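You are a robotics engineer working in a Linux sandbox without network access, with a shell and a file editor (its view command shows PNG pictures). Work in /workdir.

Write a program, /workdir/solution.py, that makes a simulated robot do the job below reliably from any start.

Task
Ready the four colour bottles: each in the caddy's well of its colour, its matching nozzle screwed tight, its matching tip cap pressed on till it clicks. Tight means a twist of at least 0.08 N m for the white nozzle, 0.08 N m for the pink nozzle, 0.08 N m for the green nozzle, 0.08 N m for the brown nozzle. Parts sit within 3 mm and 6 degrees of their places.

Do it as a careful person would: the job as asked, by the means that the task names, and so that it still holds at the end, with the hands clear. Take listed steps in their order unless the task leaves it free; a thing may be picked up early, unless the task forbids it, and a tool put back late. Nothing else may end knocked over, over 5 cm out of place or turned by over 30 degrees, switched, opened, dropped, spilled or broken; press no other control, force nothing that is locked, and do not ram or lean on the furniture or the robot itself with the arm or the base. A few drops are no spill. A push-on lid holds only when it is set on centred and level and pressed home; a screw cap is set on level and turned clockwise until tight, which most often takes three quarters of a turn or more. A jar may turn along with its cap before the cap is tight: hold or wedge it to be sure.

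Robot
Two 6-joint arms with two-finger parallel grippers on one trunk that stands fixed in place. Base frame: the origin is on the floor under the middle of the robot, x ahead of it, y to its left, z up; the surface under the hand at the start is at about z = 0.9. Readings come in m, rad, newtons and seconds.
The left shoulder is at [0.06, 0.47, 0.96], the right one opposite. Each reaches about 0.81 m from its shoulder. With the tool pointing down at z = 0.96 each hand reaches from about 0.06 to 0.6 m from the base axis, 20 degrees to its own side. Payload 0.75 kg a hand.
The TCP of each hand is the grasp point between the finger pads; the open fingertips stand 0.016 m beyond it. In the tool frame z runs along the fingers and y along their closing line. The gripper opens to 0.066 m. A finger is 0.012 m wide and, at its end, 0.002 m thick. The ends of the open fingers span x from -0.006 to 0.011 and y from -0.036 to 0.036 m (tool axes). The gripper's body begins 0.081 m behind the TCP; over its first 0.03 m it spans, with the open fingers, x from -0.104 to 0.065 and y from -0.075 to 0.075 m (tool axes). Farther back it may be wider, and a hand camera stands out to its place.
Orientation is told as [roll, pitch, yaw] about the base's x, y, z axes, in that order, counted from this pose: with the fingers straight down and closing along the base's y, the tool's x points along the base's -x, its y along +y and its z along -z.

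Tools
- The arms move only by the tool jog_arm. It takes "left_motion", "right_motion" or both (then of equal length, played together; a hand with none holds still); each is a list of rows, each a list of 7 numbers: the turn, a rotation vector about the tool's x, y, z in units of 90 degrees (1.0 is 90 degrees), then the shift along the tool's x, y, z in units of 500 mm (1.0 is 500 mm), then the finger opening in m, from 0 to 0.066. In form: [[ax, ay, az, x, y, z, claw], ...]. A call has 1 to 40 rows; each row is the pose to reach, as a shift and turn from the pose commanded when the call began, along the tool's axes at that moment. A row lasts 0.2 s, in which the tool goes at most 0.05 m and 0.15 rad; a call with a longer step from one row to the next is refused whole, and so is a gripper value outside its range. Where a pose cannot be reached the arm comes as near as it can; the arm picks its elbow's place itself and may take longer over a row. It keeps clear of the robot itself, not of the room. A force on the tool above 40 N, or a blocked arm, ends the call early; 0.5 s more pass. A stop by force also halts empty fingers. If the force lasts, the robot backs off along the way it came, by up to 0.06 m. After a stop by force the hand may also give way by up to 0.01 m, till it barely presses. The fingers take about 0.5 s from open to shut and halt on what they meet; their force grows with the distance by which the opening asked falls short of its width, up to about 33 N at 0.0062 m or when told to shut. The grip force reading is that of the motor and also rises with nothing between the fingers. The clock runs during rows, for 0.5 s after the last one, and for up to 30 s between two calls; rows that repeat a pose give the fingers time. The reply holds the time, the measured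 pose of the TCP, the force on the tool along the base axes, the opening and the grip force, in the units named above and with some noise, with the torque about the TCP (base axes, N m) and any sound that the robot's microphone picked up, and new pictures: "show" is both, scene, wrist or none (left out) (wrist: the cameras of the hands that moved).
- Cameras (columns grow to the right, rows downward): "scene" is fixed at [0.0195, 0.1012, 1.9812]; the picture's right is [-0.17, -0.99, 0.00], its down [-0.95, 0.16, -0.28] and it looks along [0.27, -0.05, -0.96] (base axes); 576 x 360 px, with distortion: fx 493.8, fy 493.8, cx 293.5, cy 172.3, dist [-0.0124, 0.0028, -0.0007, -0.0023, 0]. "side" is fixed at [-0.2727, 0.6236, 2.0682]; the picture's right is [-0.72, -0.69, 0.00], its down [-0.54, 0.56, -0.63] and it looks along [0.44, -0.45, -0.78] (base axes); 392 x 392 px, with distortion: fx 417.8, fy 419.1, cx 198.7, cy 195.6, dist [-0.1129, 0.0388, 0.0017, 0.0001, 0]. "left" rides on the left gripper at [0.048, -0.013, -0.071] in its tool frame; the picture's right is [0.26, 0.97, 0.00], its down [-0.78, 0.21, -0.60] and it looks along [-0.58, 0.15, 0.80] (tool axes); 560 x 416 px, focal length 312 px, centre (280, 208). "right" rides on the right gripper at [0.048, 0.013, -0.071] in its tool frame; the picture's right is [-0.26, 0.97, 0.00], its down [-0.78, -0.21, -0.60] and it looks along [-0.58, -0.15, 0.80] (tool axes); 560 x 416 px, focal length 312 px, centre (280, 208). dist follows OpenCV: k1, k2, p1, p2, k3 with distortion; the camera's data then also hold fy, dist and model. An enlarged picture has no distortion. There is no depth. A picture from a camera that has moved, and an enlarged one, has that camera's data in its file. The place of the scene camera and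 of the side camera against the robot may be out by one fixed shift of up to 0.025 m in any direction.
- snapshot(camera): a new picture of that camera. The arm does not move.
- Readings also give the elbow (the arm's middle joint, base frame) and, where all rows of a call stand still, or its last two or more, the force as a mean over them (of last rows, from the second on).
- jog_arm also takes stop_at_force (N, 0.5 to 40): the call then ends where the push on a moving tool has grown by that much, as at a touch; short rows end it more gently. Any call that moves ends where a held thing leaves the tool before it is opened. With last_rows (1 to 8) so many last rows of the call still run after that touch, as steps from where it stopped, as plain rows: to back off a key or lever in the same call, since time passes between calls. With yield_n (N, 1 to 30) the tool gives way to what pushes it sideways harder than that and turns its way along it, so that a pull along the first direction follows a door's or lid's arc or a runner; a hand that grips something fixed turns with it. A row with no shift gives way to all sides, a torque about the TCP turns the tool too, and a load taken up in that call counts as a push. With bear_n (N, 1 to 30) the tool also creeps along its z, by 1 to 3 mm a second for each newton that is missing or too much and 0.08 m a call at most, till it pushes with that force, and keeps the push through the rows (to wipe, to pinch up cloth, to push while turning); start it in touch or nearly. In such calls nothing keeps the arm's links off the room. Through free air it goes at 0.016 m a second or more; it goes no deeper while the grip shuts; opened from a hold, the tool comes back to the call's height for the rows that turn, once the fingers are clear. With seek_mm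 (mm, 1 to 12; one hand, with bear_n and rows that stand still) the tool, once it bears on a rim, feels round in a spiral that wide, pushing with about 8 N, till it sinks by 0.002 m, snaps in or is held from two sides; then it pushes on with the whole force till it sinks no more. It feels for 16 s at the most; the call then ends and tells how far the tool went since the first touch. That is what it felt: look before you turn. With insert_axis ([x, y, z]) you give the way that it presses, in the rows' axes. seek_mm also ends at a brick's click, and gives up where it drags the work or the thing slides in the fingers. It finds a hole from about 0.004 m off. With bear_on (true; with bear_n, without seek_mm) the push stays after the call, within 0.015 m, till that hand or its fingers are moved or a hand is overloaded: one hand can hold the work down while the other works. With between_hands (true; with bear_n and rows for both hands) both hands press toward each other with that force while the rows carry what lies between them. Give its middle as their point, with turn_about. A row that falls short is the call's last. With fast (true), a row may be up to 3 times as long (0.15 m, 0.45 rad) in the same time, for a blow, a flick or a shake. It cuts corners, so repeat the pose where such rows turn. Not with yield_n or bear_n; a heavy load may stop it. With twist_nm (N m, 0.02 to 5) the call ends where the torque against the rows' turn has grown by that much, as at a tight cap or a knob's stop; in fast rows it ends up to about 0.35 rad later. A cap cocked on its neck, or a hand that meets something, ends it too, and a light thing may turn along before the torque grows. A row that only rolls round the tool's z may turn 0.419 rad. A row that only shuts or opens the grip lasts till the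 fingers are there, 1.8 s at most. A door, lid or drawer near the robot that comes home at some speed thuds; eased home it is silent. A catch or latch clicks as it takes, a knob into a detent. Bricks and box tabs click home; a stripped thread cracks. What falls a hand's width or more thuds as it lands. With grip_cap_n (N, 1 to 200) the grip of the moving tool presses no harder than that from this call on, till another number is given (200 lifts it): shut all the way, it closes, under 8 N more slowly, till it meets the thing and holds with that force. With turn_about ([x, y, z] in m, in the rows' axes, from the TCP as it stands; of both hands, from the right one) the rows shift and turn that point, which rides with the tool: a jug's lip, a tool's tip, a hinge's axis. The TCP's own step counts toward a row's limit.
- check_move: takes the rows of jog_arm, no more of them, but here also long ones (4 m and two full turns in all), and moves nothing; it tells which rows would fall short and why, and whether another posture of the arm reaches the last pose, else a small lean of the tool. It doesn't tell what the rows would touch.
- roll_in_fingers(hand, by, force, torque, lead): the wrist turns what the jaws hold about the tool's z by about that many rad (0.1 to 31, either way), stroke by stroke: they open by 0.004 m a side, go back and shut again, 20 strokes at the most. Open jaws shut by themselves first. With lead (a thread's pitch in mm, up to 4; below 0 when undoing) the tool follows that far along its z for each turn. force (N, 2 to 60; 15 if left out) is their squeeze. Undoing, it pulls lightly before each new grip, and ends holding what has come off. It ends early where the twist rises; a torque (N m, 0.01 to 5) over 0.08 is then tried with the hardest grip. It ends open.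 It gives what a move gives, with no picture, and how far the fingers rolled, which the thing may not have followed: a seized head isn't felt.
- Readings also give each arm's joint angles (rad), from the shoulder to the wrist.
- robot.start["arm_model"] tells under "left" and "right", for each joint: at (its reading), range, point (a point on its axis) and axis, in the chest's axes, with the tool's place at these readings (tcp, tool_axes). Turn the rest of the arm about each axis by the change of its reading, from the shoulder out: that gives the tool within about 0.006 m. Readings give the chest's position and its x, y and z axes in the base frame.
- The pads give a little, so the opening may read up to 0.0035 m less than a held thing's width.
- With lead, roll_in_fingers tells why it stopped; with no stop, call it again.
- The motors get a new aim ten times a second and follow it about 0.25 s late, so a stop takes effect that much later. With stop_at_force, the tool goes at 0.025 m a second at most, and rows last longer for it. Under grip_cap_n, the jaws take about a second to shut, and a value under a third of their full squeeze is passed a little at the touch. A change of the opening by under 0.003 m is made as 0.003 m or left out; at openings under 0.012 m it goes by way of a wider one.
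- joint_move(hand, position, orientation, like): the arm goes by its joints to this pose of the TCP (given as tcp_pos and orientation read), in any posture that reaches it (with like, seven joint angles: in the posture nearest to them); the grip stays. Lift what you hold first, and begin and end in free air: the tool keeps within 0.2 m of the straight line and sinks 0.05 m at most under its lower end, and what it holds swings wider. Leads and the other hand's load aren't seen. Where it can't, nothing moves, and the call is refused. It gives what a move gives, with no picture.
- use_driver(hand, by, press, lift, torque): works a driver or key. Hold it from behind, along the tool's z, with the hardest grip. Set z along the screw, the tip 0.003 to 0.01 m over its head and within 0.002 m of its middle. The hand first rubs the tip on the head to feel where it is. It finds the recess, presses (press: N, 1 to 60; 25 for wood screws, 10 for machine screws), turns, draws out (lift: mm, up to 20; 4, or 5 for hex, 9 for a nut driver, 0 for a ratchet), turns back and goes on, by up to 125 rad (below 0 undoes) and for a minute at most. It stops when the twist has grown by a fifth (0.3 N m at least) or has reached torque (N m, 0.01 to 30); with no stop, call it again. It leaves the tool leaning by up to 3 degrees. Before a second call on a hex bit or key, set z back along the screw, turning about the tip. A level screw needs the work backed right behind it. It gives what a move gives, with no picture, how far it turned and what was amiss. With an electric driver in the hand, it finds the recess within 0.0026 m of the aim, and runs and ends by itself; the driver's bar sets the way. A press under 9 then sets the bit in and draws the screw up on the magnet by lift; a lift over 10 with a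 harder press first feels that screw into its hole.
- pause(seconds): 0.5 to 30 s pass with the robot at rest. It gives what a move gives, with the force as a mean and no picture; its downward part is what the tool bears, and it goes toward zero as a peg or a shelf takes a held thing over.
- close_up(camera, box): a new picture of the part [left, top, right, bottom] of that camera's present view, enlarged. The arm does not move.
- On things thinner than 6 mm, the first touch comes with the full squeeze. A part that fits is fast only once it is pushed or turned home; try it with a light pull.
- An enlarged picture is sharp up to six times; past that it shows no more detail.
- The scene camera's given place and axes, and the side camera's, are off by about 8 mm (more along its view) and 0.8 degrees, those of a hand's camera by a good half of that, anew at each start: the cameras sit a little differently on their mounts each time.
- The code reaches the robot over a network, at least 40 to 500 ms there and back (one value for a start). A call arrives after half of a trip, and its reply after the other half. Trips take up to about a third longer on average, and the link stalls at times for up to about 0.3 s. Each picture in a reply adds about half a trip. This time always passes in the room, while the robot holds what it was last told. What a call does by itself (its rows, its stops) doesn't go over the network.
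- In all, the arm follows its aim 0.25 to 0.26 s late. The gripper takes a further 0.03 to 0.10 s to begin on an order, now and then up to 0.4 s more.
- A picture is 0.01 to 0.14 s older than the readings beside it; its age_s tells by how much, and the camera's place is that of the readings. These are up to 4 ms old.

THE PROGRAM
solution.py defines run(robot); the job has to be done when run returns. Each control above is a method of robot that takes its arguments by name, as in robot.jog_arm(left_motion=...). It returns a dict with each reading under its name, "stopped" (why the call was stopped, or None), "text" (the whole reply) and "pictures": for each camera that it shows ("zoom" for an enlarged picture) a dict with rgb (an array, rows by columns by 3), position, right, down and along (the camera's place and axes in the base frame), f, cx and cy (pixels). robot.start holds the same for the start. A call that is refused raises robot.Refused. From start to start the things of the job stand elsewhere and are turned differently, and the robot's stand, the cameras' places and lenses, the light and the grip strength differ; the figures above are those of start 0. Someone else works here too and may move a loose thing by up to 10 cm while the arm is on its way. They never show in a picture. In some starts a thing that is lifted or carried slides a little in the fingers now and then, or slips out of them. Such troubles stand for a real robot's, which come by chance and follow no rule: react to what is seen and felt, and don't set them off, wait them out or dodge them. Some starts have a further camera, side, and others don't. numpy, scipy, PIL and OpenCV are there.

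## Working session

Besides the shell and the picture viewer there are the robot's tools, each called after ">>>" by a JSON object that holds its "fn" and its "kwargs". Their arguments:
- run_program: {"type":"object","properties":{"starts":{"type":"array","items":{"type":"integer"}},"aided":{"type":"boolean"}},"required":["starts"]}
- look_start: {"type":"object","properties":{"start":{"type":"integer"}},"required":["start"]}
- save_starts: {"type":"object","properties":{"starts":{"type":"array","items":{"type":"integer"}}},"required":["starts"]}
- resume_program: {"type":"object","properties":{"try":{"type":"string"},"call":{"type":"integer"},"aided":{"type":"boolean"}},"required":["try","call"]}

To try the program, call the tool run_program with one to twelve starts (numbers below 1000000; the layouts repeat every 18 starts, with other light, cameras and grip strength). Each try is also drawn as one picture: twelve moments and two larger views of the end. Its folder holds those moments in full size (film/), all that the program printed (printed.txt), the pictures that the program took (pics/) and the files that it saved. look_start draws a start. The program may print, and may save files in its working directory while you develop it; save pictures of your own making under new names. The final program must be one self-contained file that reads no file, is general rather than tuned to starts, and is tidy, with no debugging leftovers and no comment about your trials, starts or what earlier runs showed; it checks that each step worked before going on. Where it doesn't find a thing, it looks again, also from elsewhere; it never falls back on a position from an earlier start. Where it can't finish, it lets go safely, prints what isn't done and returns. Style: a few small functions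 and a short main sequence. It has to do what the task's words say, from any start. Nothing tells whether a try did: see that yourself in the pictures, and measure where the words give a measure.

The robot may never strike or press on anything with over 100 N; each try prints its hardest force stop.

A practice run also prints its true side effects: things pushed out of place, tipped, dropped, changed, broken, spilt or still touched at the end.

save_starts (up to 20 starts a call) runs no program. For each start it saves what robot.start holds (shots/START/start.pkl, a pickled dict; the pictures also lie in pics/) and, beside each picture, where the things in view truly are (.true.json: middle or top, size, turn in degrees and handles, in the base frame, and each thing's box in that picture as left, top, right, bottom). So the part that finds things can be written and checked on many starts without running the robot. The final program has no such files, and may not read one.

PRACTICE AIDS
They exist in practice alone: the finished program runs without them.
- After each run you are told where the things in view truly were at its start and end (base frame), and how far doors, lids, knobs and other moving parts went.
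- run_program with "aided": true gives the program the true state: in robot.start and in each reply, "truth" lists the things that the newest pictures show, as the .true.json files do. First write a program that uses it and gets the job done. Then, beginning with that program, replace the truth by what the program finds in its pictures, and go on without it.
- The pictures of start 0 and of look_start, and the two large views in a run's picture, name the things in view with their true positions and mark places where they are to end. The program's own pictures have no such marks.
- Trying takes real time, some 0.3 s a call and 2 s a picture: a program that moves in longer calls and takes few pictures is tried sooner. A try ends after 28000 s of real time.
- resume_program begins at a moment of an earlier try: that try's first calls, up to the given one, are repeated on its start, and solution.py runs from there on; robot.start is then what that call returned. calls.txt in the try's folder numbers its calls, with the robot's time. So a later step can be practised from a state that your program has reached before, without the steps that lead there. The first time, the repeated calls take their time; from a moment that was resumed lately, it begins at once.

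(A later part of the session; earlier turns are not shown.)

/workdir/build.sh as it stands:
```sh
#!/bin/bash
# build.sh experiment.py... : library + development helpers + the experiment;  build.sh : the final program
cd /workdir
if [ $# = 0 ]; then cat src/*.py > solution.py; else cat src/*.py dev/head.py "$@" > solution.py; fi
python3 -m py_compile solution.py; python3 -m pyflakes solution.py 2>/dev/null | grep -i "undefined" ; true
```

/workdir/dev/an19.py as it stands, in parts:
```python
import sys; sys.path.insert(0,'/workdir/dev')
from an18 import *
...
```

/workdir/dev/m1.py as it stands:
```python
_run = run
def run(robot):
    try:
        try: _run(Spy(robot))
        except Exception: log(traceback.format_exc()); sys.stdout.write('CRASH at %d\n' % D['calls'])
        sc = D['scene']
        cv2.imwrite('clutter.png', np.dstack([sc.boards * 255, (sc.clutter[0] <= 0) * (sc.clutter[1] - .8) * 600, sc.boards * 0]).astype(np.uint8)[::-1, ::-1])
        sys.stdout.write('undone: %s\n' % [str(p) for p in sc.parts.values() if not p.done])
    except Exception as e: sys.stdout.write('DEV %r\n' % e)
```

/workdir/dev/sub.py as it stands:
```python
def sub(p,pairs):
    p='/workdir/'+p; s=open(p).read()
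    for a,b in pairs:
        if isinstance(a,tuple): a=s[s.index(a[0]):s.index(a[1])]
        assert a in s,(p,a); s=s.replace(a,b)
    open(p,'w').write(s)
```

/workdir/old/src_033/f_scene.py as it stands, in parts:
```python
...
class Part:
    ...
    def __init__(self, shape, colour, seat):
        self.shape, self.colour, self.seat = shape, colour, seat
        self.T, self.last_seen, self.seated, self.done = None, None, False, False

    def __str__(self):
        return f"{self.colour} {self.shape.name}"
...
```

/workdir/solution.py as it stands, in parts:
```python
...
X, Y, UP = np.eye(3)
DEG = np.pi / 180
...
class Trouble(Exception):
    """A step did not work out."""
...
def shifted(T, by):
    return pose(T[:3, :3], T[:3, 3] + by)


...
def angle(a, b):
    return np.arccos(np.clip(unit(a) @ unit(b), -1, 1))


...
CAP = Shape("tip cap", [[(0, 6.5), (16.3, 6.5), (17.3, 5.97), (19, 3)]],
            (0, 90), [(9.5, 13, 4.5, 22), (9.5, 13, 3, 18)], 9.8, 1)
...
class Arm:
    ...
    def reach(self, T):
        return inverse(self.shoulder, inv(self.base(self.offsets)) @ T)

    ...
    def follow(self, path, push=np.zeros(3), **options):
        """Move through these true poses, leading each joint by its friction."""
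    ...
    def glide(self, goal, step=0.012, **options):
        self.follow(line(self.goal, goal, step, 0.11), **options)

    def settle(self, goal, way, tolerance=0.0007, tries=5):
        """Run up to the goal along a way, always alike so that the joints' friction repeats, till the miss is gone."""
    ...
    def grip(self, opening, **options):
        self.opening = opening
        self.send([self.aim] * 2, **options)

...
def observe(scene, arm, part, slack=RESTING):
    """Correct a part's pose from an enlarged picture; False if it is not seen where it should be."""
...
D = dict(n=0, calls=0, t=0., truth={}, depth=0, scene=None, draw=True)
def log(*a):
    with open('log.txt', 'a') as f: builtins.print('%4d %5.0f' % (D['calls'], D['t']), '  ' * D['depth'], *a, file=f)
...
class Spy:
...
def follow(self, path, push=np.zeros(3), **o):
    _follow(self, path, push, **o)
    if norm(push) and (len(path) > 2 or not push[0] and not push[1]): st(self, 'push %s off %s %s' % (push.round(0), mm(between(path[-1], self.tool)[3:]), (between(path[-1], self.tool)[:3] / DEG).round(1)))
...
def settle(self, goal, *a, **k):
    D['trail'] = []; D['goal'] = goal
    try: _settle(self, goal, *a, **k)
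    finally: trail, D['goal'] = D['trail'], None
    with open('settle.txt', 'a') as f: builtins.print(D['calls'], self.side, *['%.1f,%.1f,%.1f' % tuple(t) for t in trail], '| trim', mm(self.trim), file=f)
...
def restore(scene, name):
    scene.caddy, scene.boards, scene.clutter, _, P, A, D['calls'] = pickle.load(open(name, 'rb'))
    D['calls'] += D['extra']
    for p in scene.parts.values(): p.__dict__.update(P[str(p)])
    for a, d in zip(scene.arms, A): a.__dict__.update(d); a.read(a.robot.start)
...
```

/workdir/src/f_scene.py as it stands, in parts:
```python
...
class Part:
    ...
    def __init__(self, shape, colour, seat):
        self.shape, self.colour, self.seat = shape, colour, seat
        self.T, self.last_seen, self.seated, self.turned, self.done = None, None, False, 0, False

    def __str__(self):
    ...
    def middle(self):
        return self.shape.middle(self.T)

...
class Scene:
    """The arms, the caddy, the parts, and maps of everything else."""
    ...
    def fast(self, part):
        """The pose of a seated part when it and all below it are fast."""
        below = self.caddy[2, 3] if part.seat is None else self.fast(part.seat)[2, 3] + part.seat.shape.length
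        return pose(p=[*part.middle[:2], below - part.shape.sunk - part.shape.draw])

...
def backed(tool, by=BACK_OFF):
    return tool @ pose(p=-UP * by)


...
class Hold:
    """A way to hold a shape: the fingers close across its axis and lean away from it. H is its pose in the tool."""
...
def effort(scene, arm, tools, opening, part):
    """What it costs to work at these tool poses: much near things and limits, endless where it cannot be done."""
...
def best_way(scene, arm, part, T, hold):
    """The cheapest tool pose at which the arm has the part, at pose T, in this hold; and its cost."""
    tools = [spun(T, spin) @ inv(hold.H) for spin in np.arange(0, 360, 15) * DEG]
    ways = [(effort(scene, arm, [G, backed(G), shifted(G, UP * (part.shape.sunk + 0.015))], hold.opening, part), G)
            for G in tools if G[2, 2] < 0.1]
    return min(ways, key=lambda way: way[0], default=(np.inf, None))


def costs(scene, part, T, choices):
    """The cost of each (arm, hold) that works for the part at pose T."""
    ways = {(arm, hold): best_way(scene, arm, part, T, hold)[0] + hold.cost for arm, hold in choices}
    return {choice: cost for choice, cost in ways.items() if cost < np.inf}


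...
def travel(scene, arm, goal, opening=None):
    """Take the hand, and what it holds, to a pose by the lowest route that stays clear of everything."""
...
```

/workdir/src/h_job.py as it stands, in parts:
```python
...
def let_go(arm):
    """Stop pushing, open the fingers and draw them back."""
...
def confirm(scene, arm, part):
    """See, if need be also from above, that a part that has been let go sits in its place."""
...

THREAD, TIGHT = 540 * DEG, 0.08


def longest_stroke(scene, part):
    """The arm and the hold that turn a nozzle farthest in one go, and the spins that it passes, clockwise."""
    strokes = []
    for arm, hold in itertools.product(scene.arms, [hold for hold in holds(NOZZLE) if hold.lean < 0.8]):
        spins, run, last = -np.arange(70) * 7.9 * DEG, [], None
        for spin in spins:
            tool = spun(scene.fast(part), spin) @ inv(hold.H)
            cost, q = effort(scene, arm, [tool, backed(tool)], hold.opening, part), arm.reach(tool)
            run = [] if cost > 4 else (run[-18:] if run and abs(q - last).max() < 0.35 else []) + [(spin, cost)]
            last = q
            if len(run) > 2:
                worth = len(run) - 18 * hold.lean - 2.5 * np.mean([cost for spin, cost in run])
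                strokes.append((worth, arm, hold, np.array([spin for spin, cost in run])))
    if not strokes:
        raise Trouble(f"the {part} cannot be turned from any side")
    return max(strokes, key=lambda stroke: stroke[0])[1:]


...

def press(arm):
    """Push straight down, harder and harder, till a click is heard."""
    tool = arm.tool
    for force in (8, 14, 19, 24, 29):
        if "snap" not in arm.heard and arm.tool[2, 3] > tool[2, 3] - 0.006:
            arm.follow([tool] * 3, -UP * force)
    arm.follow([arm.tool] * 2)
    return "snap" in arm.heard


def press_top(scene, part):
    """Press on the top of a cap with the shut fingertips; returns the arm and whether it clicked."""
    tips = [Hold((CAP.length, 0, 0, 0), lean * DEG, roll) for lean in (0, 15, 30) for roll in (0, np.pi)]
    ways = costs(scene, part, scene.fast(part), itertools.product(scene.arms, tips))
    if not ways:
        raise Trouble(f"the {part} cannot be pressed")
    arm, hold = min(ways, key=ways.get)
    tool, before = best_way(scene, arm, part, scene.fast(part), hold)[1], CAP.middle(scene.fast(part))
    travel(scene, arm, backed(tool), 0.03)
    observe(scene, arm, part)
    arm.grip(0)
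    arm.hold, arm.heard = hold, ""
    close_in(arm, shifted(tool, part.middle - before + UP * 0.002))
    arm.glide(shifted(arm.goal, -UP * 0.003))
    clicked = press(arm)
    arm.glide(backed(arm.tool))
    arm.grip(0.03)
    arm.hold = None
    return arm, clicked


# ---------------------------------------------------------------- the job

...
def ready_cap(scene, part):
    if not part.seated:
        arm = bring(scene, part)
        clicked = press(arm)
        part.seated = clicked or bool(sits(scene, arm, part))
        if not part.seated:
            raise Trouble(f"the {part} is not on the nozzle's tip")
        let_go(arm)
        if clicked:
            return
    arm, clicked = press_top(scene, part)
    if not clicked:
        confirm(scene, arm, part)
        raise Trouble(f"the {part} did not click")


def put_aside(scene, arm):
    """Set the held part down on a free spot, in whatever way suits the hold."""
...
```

```bash
cd /workdir && cat > /tmp/e.py <<'EOF'
import sys; sys.path.insert(0,'/workdir/dev')
from sub import sub
sub('src/h_job.py', [(("def press(arm):", "# ---------------------------------------------------------------- the job"), '''def press(arm, slip):
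    """Push straight down, harder and harder, till a click is heard or the hand sinks by slip."""
    tool = arm.tool
    for force in (9, 14, 17, 20, 23, 27, 32):
        if "snap" not in arm.heard and arm.tool[2, 3] > tool[2, 3] - slip:
            arm.follow([tool] * 3, -UP * force)
    arm.follow([arm.tool] * 2)
    return "snap" in arm.heard


def press_top(scene, part):
    """Press on a cap with a level face of the shut fingers, which keeps it from tilting; tells whether it clicked."""
    faces = [Hold((CAP.length + rise, 0, depth, 0.03), lean * DEG, roll) for rise, depth, lean, roll in FINGER_FACES]
    ways = costs(scene, part, scene.fast(part), itertools.product(scene.arms, faces))
    if not ways:
        raise Trouble(f"the {part} cannot be pressed")
    arm, hold = sorted(ways, key=ways.get)[part.presses % len(ways)]
    tool, before = best_way(scene, arm, part, scene.fast(part), hold)[1], CAP.middle(scene.fast(part))
    travel(scene, arm, shifted(tool, UP * 0.022), hold.opening)
    observe(scene, arm, part)
    tool = shifted(tool, part.middle - before)
    arm.grip(0)
    arm.hold, arm.heard, part.presses = hold, "", part.presses + 1
    arm.settle(shifted(tool, UP * 0.014), -UP, 0.003)
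    arm.settle(shifted(tool, UP * 0.006), -UP)
    arm.glide(shifted(tool, -UP * 0.002), 0.003)
    clicked = press(arm, 0.008)
    arm.glide(shifted(arm.tool, UP * 0.02))
    let_go(arm)
    if not clicked:
        confirm(scene, arm, part)
        raise Trouble(f"the {part} did not click")


'''),
("THREAD, TIGHT = 540 * DEG, 0.08\n", "THREAD, TIGHT = 540 * DEG, 0.08\nFINGER_FACES = (0, 0, 0, 0), (0, 0, 0, np.pi), (0.0064, 0.008, 78, 0), (0.0076, 0.009, 71, np.pi)\n"),
("clicked = press(arm)\n        part.seated", "clicked = press(arm, 0.004)\n        part.seated"),
('''    arm, clicked = press_top(scene, part)
    if not clicked:
        confirm(scene, arm, part)
        raise Trouble(f"the {part} did not click")


def put_aside''', '''    press_top(scene, part)


def put_aside'''),
('''which keeps it from tilting; tells whether it clicked."""''', '''which keeps it from tilting, till it clicks."""'''),
('''            cost, q = effort(scene, arm, [tool, backed(tool)], hold.opening, part), arm.reach(tool)
''', '''            tools = [tool, backed(tool), shifted(backed(tool), UP * 0.008)]
            cost, q = effort(scene, arm, tools, hold.opening, part), arm.reach(tool)
'''),
])
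sub('src/f_scene.py', [("        self.T, self.last_seen, self.seated, self.turned, self.done = None, None, False, 0, False\n",
"        self.T, self.last_seen, self.seated, self.done = None, None, False, False\n        self.turned, self.presses = 0, 0\n")])
EOF
python3 /tmp/e.py; cat > dev/m2.py <<'EOF'
def run(robot):
    robot = Spy(robot); scene = Scene(robot); restore(scene, '/workdir/runs/046_start4/s0747.pkl'); D['scene'] = scene
    global press
    def press(arm, slip):
        tool = arm.tool
        log('lean', angle(tool[:3, 2], -UP) / DEG, arm.side)
        for force in (4, 9, 12) if part.presses < NP else (9, 14, 17, 20, 23, 27, 32):
            if "snap" not in arm.heard:
                arm.follow([tool] * 3, -UP * force); t = D['truth']['green tip cap']; log('     cap', t['centre'], t['tilt'])
        arm.follow([arm.tool] * 2)
        return "snap" in arm.heard
    part = scene.parts[CAP, 'green']; D['cur'] = str(part); NP = 6
    for k in range(7):
        try: press_top(scene, part); break
        except Trouble as e: log(e)
        except Exception: log(traceback.format_exc()); break
EOF
./build.sh && python3 dev/lint.py solution.py; ./build.sh dev/m2.py && echo ok
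```

```text
unused globals []
ok
```

>>> {"fn": "resume_program", "kwargs": {"try": "046_start4", "call": 747, "aided": true}}

```text
start 4: the program ran to its end; ended at 1721 s after 112 calls; force stops 0; side effects: none; picture: runs/051_start4/film.png
truly, at the start (base frame, m): colour caddy middle [0.37, 0.117, 0.921], turned -100.0 degrees; white squeeze bottle middle [0.4, 0.34, 0.967], turned -100.0 degrees; pink squeeze bottle middle [0.31, 0.34, 0.967], turned -92.0 degrees; green squeeze bottle middle [0.31, 0.43, 0.967], turned -84.0 degrees; brown squeeze bottle middle [0.4, 0.43, 0.967], turned -76.0 degrees; white nozzle middle [0.395, -0.21, 0.93], turned -90.0 degrees; pink nozzle middle [0.244, -0.28, 0.915], turned -175.0 degrees; green nozzle middle [0.42, -0.39, 0.915], turned 99.0 degrees; brown nozzle middle [0.387, -0.16, 0.93], turned -90.0 degrees; white tip cap middle [0.315, -0.16, 0.917], turned -90.0 degrees; pink tip cap middle [0.511, -0.197, 0.906], turned 56.0 degrees; green tip cap middle [0.375, -0.272, 0.914], turned 116.0 degrees; brown tip cap middle [0.311, -0.193, 0.914], turned 12.0 degrees; nozzle board middle [0.355, -0.185, 0.907], turned -90.0 degrees; colour bottle leaflet middle [0.571, 0.072, 1.033], turned -92.0 degrees; bottle board middle [0.355, 0.385, 0.904], turned -90.0 degrees
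truly, at the end (base frame, m): colour caddy middle [0.369, 0.117, 0.921], turned -100.0 degrees; white squeeze bottle middle [0.395, 0.215, 0.971], turned 142.0 degrees; pink squeeze bottle middle [0.383, 0.149, 0.971], turned 30.0 degrees; green squeeze bottle middle [0.37, 0.082, 0.971], turned 59.0 degrees; brown squeeze bottle middle [0.357, 0.015, 0.971], turned 86.0 degrees; white nozzle middle [0.395, 0.215, 1.041], turned 146.0 degrees; pink nozzle middle [0.383, 0.149, 1.041], turned 15.0 degrees; green nozzle middle [0.37, 0.082, 1.041], turned -106.0 degrees; brown nozzle middle [0.357, 0.015, 1.041], turned 33.0 degrees; white tip cap middle [0.314, -0.161, 0.917], turned -90.0 degrees; pink tip cap middle [0.511, -0.197, 0.906], turned 56.0 degrees; green tip cap middle [0.37, 0.082, 1.062], turned -149.0 degrees; brown tip cap middle [0.357, 0.015, 1.062], turned -34.0 degrees; colour bottle leaflet middle [0.571, 0.072, 1.033], turned -92.0 degrees; bottle board middle [0.355, 0.385, 0.904], turned -90.0 degrees; nozzle board middle [0.354, -0.186, 0.907], turned -90.0 degrees
truly, parts that move: digital scale tare button slides from 0 (shut) to 2 (open) mm: -0 at the start, -0 to -0 on the way, -0 at the end
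```

```bash
cd /workdir; cut -c1-170 runs/051_start4/log.txt; cat runs/051_start4/settle.txt
```

```text
 751  1514  observe green tip cap share 0.88 moved [0.  0.4 0.5] 0.3deg est-truth [ 9.1 -1.5 -0.1] z1.0630 tilt 0/0
 756  1523  lean 71.09335939931499 left
 757  1525  push [-0. -0. -4.] off [-0.3  0.2 -0.4] [ 0.2 -0.2  0.4] left p [ 370.8   78.  1079.1] F [-0.4  2.8  4.5] M [ 0.01 -0.03 -0.09] w 0.0
 757  1525       cap [0.37, 0.083, 1.063] 1
 758  1526  push [-0. -0. -9.] off [-0.4  0.2 -0.5] [-0.  -0.3  0.5] left p [ 370.7   78.  1079. ] F [ 0.2  0.7 10.9] M [ 0.04 -0.03  0.03] w 0.0
 758  1526       cap [0.37, 0.083, 1.063] 0
 759  1527  push [ -0.  -0. -12.] off [-0.3  0.  -0.6] [ 0.1 -0.4  0.5] left p [ 370.8   77.9 1078.9] F [-1.3  1.5 15.4] M [ 0.02 -0.05 -0.01] w 0.0
 759  1527       cap [0.37, 0.082, 1.063] 0
 765  1533  observe green tip cap share 0.96 moved [-0.2  0.9 -0.5] 0.1deg est-truth [ 8.9 -1.4 -0.4] z1.0630 tilt 0/0
 765  1533  the green tip cap did not click
 770  1552  observe green tip cap share 0.86 moved [ 1.2 -0.7  0.2] 0.3deg est-truth [10.2 -2.  -0.2] z1.0630 tilt 0/0
 774  1559  lean 71.28318330390978 right
 775  1560  push [-0. -0. -4.] off [-0.2  0.1 -0.2] [-0.   0.1  0.1] right p [ 372.2   78.4 1080.2] F [-0.3 -0.7  7.9] M [ 0.04 -0.01  0.02] w 0.0
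 775  1560       cap [0.37, 0.083, 1.063] 1
 776  1561  push [-0. -0. -9.] off [-1.  -0.2 -0.6] [-0.3  0.1 -0.1] right p [ 371.4   78.1 1079.8] F [-1.  -2.5 10.9] M [-0.01 -0.04 -0.02] w 0.0
 776  1561       cap [0.37, 0.082, 1.063] 5
 777  1563  push [ -0.  -0. -12.] off [-1.2 -0.  -1. ] [-0.4  0.1 -0. ] right p [ 371.2   78.3 1079.4] F [-0.4 -1.7 14.1] M [-0.02 -0.07 -0.02] w 0.0
 777  1563       cap [0.37, 0.082, 1.063] 6
 783  1568  observe green tip cap share 0.91 moved [ 1.  -0.   0.3] 0.1deg est-truth [10.1 -2.3  0.4] z1.0630 tilt 0/0
 783  1568  the green tip cap did not click
 788  1588  observe green tip cap share 0.98 moved [-0.8  0.6 -0.5] 0.1deg est-truth [ 9.3 -1.7 -0.2] z1.0630 tilt 0/0
 793  1596  lean 78.24016878288838 left
 794  1598  push [-0. -0. -4.] off [-0.4  0.3 -0.2] [ 0.2 -0.3  0.6] left p [ 371.8   78.1 1084. ] F [-0.4  2.3  4.9] M [ 0.03  0.01 -0.05] w 0.0
 794  1598       cap [0.37, 0.082, 1.063] 0
 795  1599  push [-0. -0. -9.] off [-0.2 -0.3 -0.3] [ 0.2 -0.3  0.7] left p [ 371.9   77.5 1083.9] F [ 0.6 -0.3 11.7] M [ 0.03 -0.09  0.06] w 0.0
 795  1599       cap [0.37, 0.082, 1.063] 1
 796  1600  push [ -0.  -0. -12.] off [-0.2 -0.9 -0.5] [ 0.2 -0.2  0.4] left p [ 372.    76.9 1083.8] F [ 0.3  0.2 15. ] M [ 0.03 -0.08  0.11] w 0.0
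 796  1600       cap [0.37, 0.082, 1.063] 3
 802  1606  observe green tip cap share 0.97 moved [-0.4 -0.  -0.2] 0.3deg est-truth [ 8.7 -2.3 -0.1] z1.0630 tilt 0/0
 802  1606  the green tip cap did not click
 807  1626  observe green tip cap share 1.00 moved [ 1.2 -0.   0.4] 0.2deg est-truth [ 9.9 -2.3  0.3] z1.0630 tilt 0/0
 811  1632  lean 77.92472071041765 right
 812  1634  push [-0. -0. -4.] off [-0.3  0.5 -0.5] [-0.1 -0.   0.2] right p [ 371.9   78.3 1084.6] F [0.2 1.6 6.9] M [ 0.03 -0.09 -0.06] w 0.0
 812  1634       cap [0.37, 0.083, 1.063] 2
 813  1635  push [-0. -0. -9.] off [-0.4  0.3 -0.7] [-0.4  0.   0.2] right p [ 371.8   78.1 1084.3] F [ 1.5 -2.9 10.8] M [ 0.03 -0.13 -0.02] w 0.0
 813  1635       cap [0.37, 0.082, 1.063] 2
 814  1636  push [ -0.  -0. -12.] off [-0.5  0.3 -0.8] [-0.4 -0.   0.2] right p [ 371.7   78.1 1084.2] F [-0.4 -0.9 15. ] M [ 0.03 -0.1  -0.02] w 0.0
 814  1636       cap [0.37, 0.082, 1.063] 2
 820  1642  observe green tip cap share 0.99 moved [ 0.2 -0.   0.2] 0.1deg est-truth [ 9.3 -2.3  0.3] z1.0630 tilt 0/0
 820  1642  the green tip cap did not click
 825  1662  observe green tip cap share 0.87 moved [-0.5  0.7 -0.3] 0.1deg est-truth [ 8.8 -1.5 -0. ] z1.0630 tilt 0/0
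 829  1668  lean 71.09737182801695 left
 830  1670  push [-0. -0. -4.] off [-0.3 -0.2 -0.2] [0.1 0.  0.5] left p [ 371.2   78.3 1080.1] F [-0.7  4.2  4.4] M [ 0.03 -0.02 -0.06] w 0.0
 830  1670       cap [0.37, 0.082, 1.063] 1
 831  1671  push [-0. -0. -9.] off [-0.8 -0.9 -1.2] [ 0.2 -0.2  0.5] left p [ 370.7   77.6 1079.1] F [-0.8 -0.6 11.5] M [-0.01  0.   -0.01] w 0.0
 831  1671       cap [0.37, 0.082, 1.063] 6
 832  1672  push [ -0.  -0. -12.] off [-0.9 -0.9 -1.5] [ 0.2 -0.2  0.5] left p [ 370.6   77.6 1078.8] F [-1.1 -1.5 15.2] M [ 0.04 -0.05  0.06] w 0.0
 832  1672       cap [0.37, 0.082, 1.063] 6
 838  1678  observe green tip cap share 0.93 moved [ 0.4  0.9 -0.5] 0.1deg est-truth [ 9.5 -1.4 -0.4] z1.0630 tilt 0/0
 838  1678  the green tip cap did not click
 843  1697  observe green tip cap share 0.86 moved [ 1.  -0.5  0.4] 0.2deg est-truth [10.5 -1.9 -0. ] z1.0630 tilt 0/0
 850  1710  lean 71.09672320894316 right
 851  1711  push [-0. -0. -9.] off [-0.7 -0.1 -0.5] [-0.2 -0.1 -0. ] right p [ 372.    79.1 1080.1] F [-0.6 -0.4 11.8] M [ 0.02 -0.04  0.  ] w 0.0
 851  1711       cap [0.37, 0.083, 1.063] 2
 852  1712  push [ -0.  -0. -14.] off [-1.5 -0.4 -1.2] [-0.4  0.   0.1] right p [ 371.2   78.9 1079.5] F [ 0.3 -0.4 17. ] M [-0.05 -0.08 -0.07] w 0.0
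 852  1712       cap [0.37, 0.083, 1.063] 1
 853  1714  push [ -0.  -0. -17.] off [-1.5 -0.7 -1.1] [-0.4 -0.1  0. ] right p [ 371.2   78.6 1079.5] F [-1.2 -3.6 18.5] M [ 0.05 -0.13  0.05] w 0.0
 853  1714       cap [0.37, 0.083, 1.063] 1
 854  1715  !! jog_arm None heard: snap
 854  1715  push [ -0.  -0. -20.] off [-1.7 -0.6 -2.1] [-0.9 -0.  -0. ] right p [ 371.    78.7 1078.5] F [-1.1 -2.2 20.6] M [ 0.   -0.17 -0.01] w 0.0
 854  1715       cap [0.37, 0.082, 1.062] 1
754 left 3.4,-0.6,2.6 0.0,1.2,-0.8 | trim [-3.1 -0.1 -1.9]
755 left 0.3,-0.0,-0.4 | trim [-3.3 -0.1 -1.7]
772 right -0.7,-1.7,-0.3 | trim [0.3 0.9 0.2]
773 right 0.3,-0.1,-0.1 | trim [0.2 0.9 0.2]
791 left 3.3,0.3,1.6 -0.0,0.5,-0.1 | trim [-2.9 -0.5 -1.4]
792 left 0.2,-0.7,0.2 | trim [-3.1 -0.2 -1.5]
809 right 0.0,-1.8,-0.7 | trim [-0.   0.9  0.3]
810 right -0.4,0.4,-0.7 | trim [0.2 0.7 0.7]
827 left 2.7,-0.2,1.2 | trim [-2.5  0.2 -1. ]
828 left 0.4,-0.1,0.7 | trim [-2.7  0.2 -1.4]
845 right 0.1,-0.9,0.3 | trim [-0.1  0.5 -0.1]
849 right -0.2,0.2,-2.0 -0.5,-0.6,1.0 1.0,-0.6,-0.4 -0.2,0.5,0.5 | trim [-0.1  0.7  0.3]
```

```bash
cd /workdir && cat > /tmp/e.py <<'EOF'
import sys; sys.path.insert(0,'/workdir/dev')
from sub import sub
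sub('src/h_job.py', [("FINGER_FACES = (0, 0, 0, 0), (0, 0, 0, np.pi), (0.0064, 0.008, 78, 0), (0.0076, 0.009, 71, np.pi)\n", ""),
('''    faces = [Hold((CAP.length + rise, 0, depth, 0.03), lean * DEG, roll) for rise, depth, lean, roll in FINGER_FACES]
''', '''    faces = [Hold((CAP.length + 0.0064, 0, 0.008, 0.03), 78 * DEG, 0), Hold((CAP.length, 0, 0, 0.03), 0, 0, 0.5),
             Hold((CAP.length + 0.0076, 0, 0.009, 0.03), 71 * DEG, np.pi, 1)]
''')])
EOF
python3 /tmp/e.py; ./build.sh && python3 dev/lint.py solution.py; ./build.sh dev/m1.py && echo ok; cp -r src old/src_051
```

```text
unused globals []
ok
```

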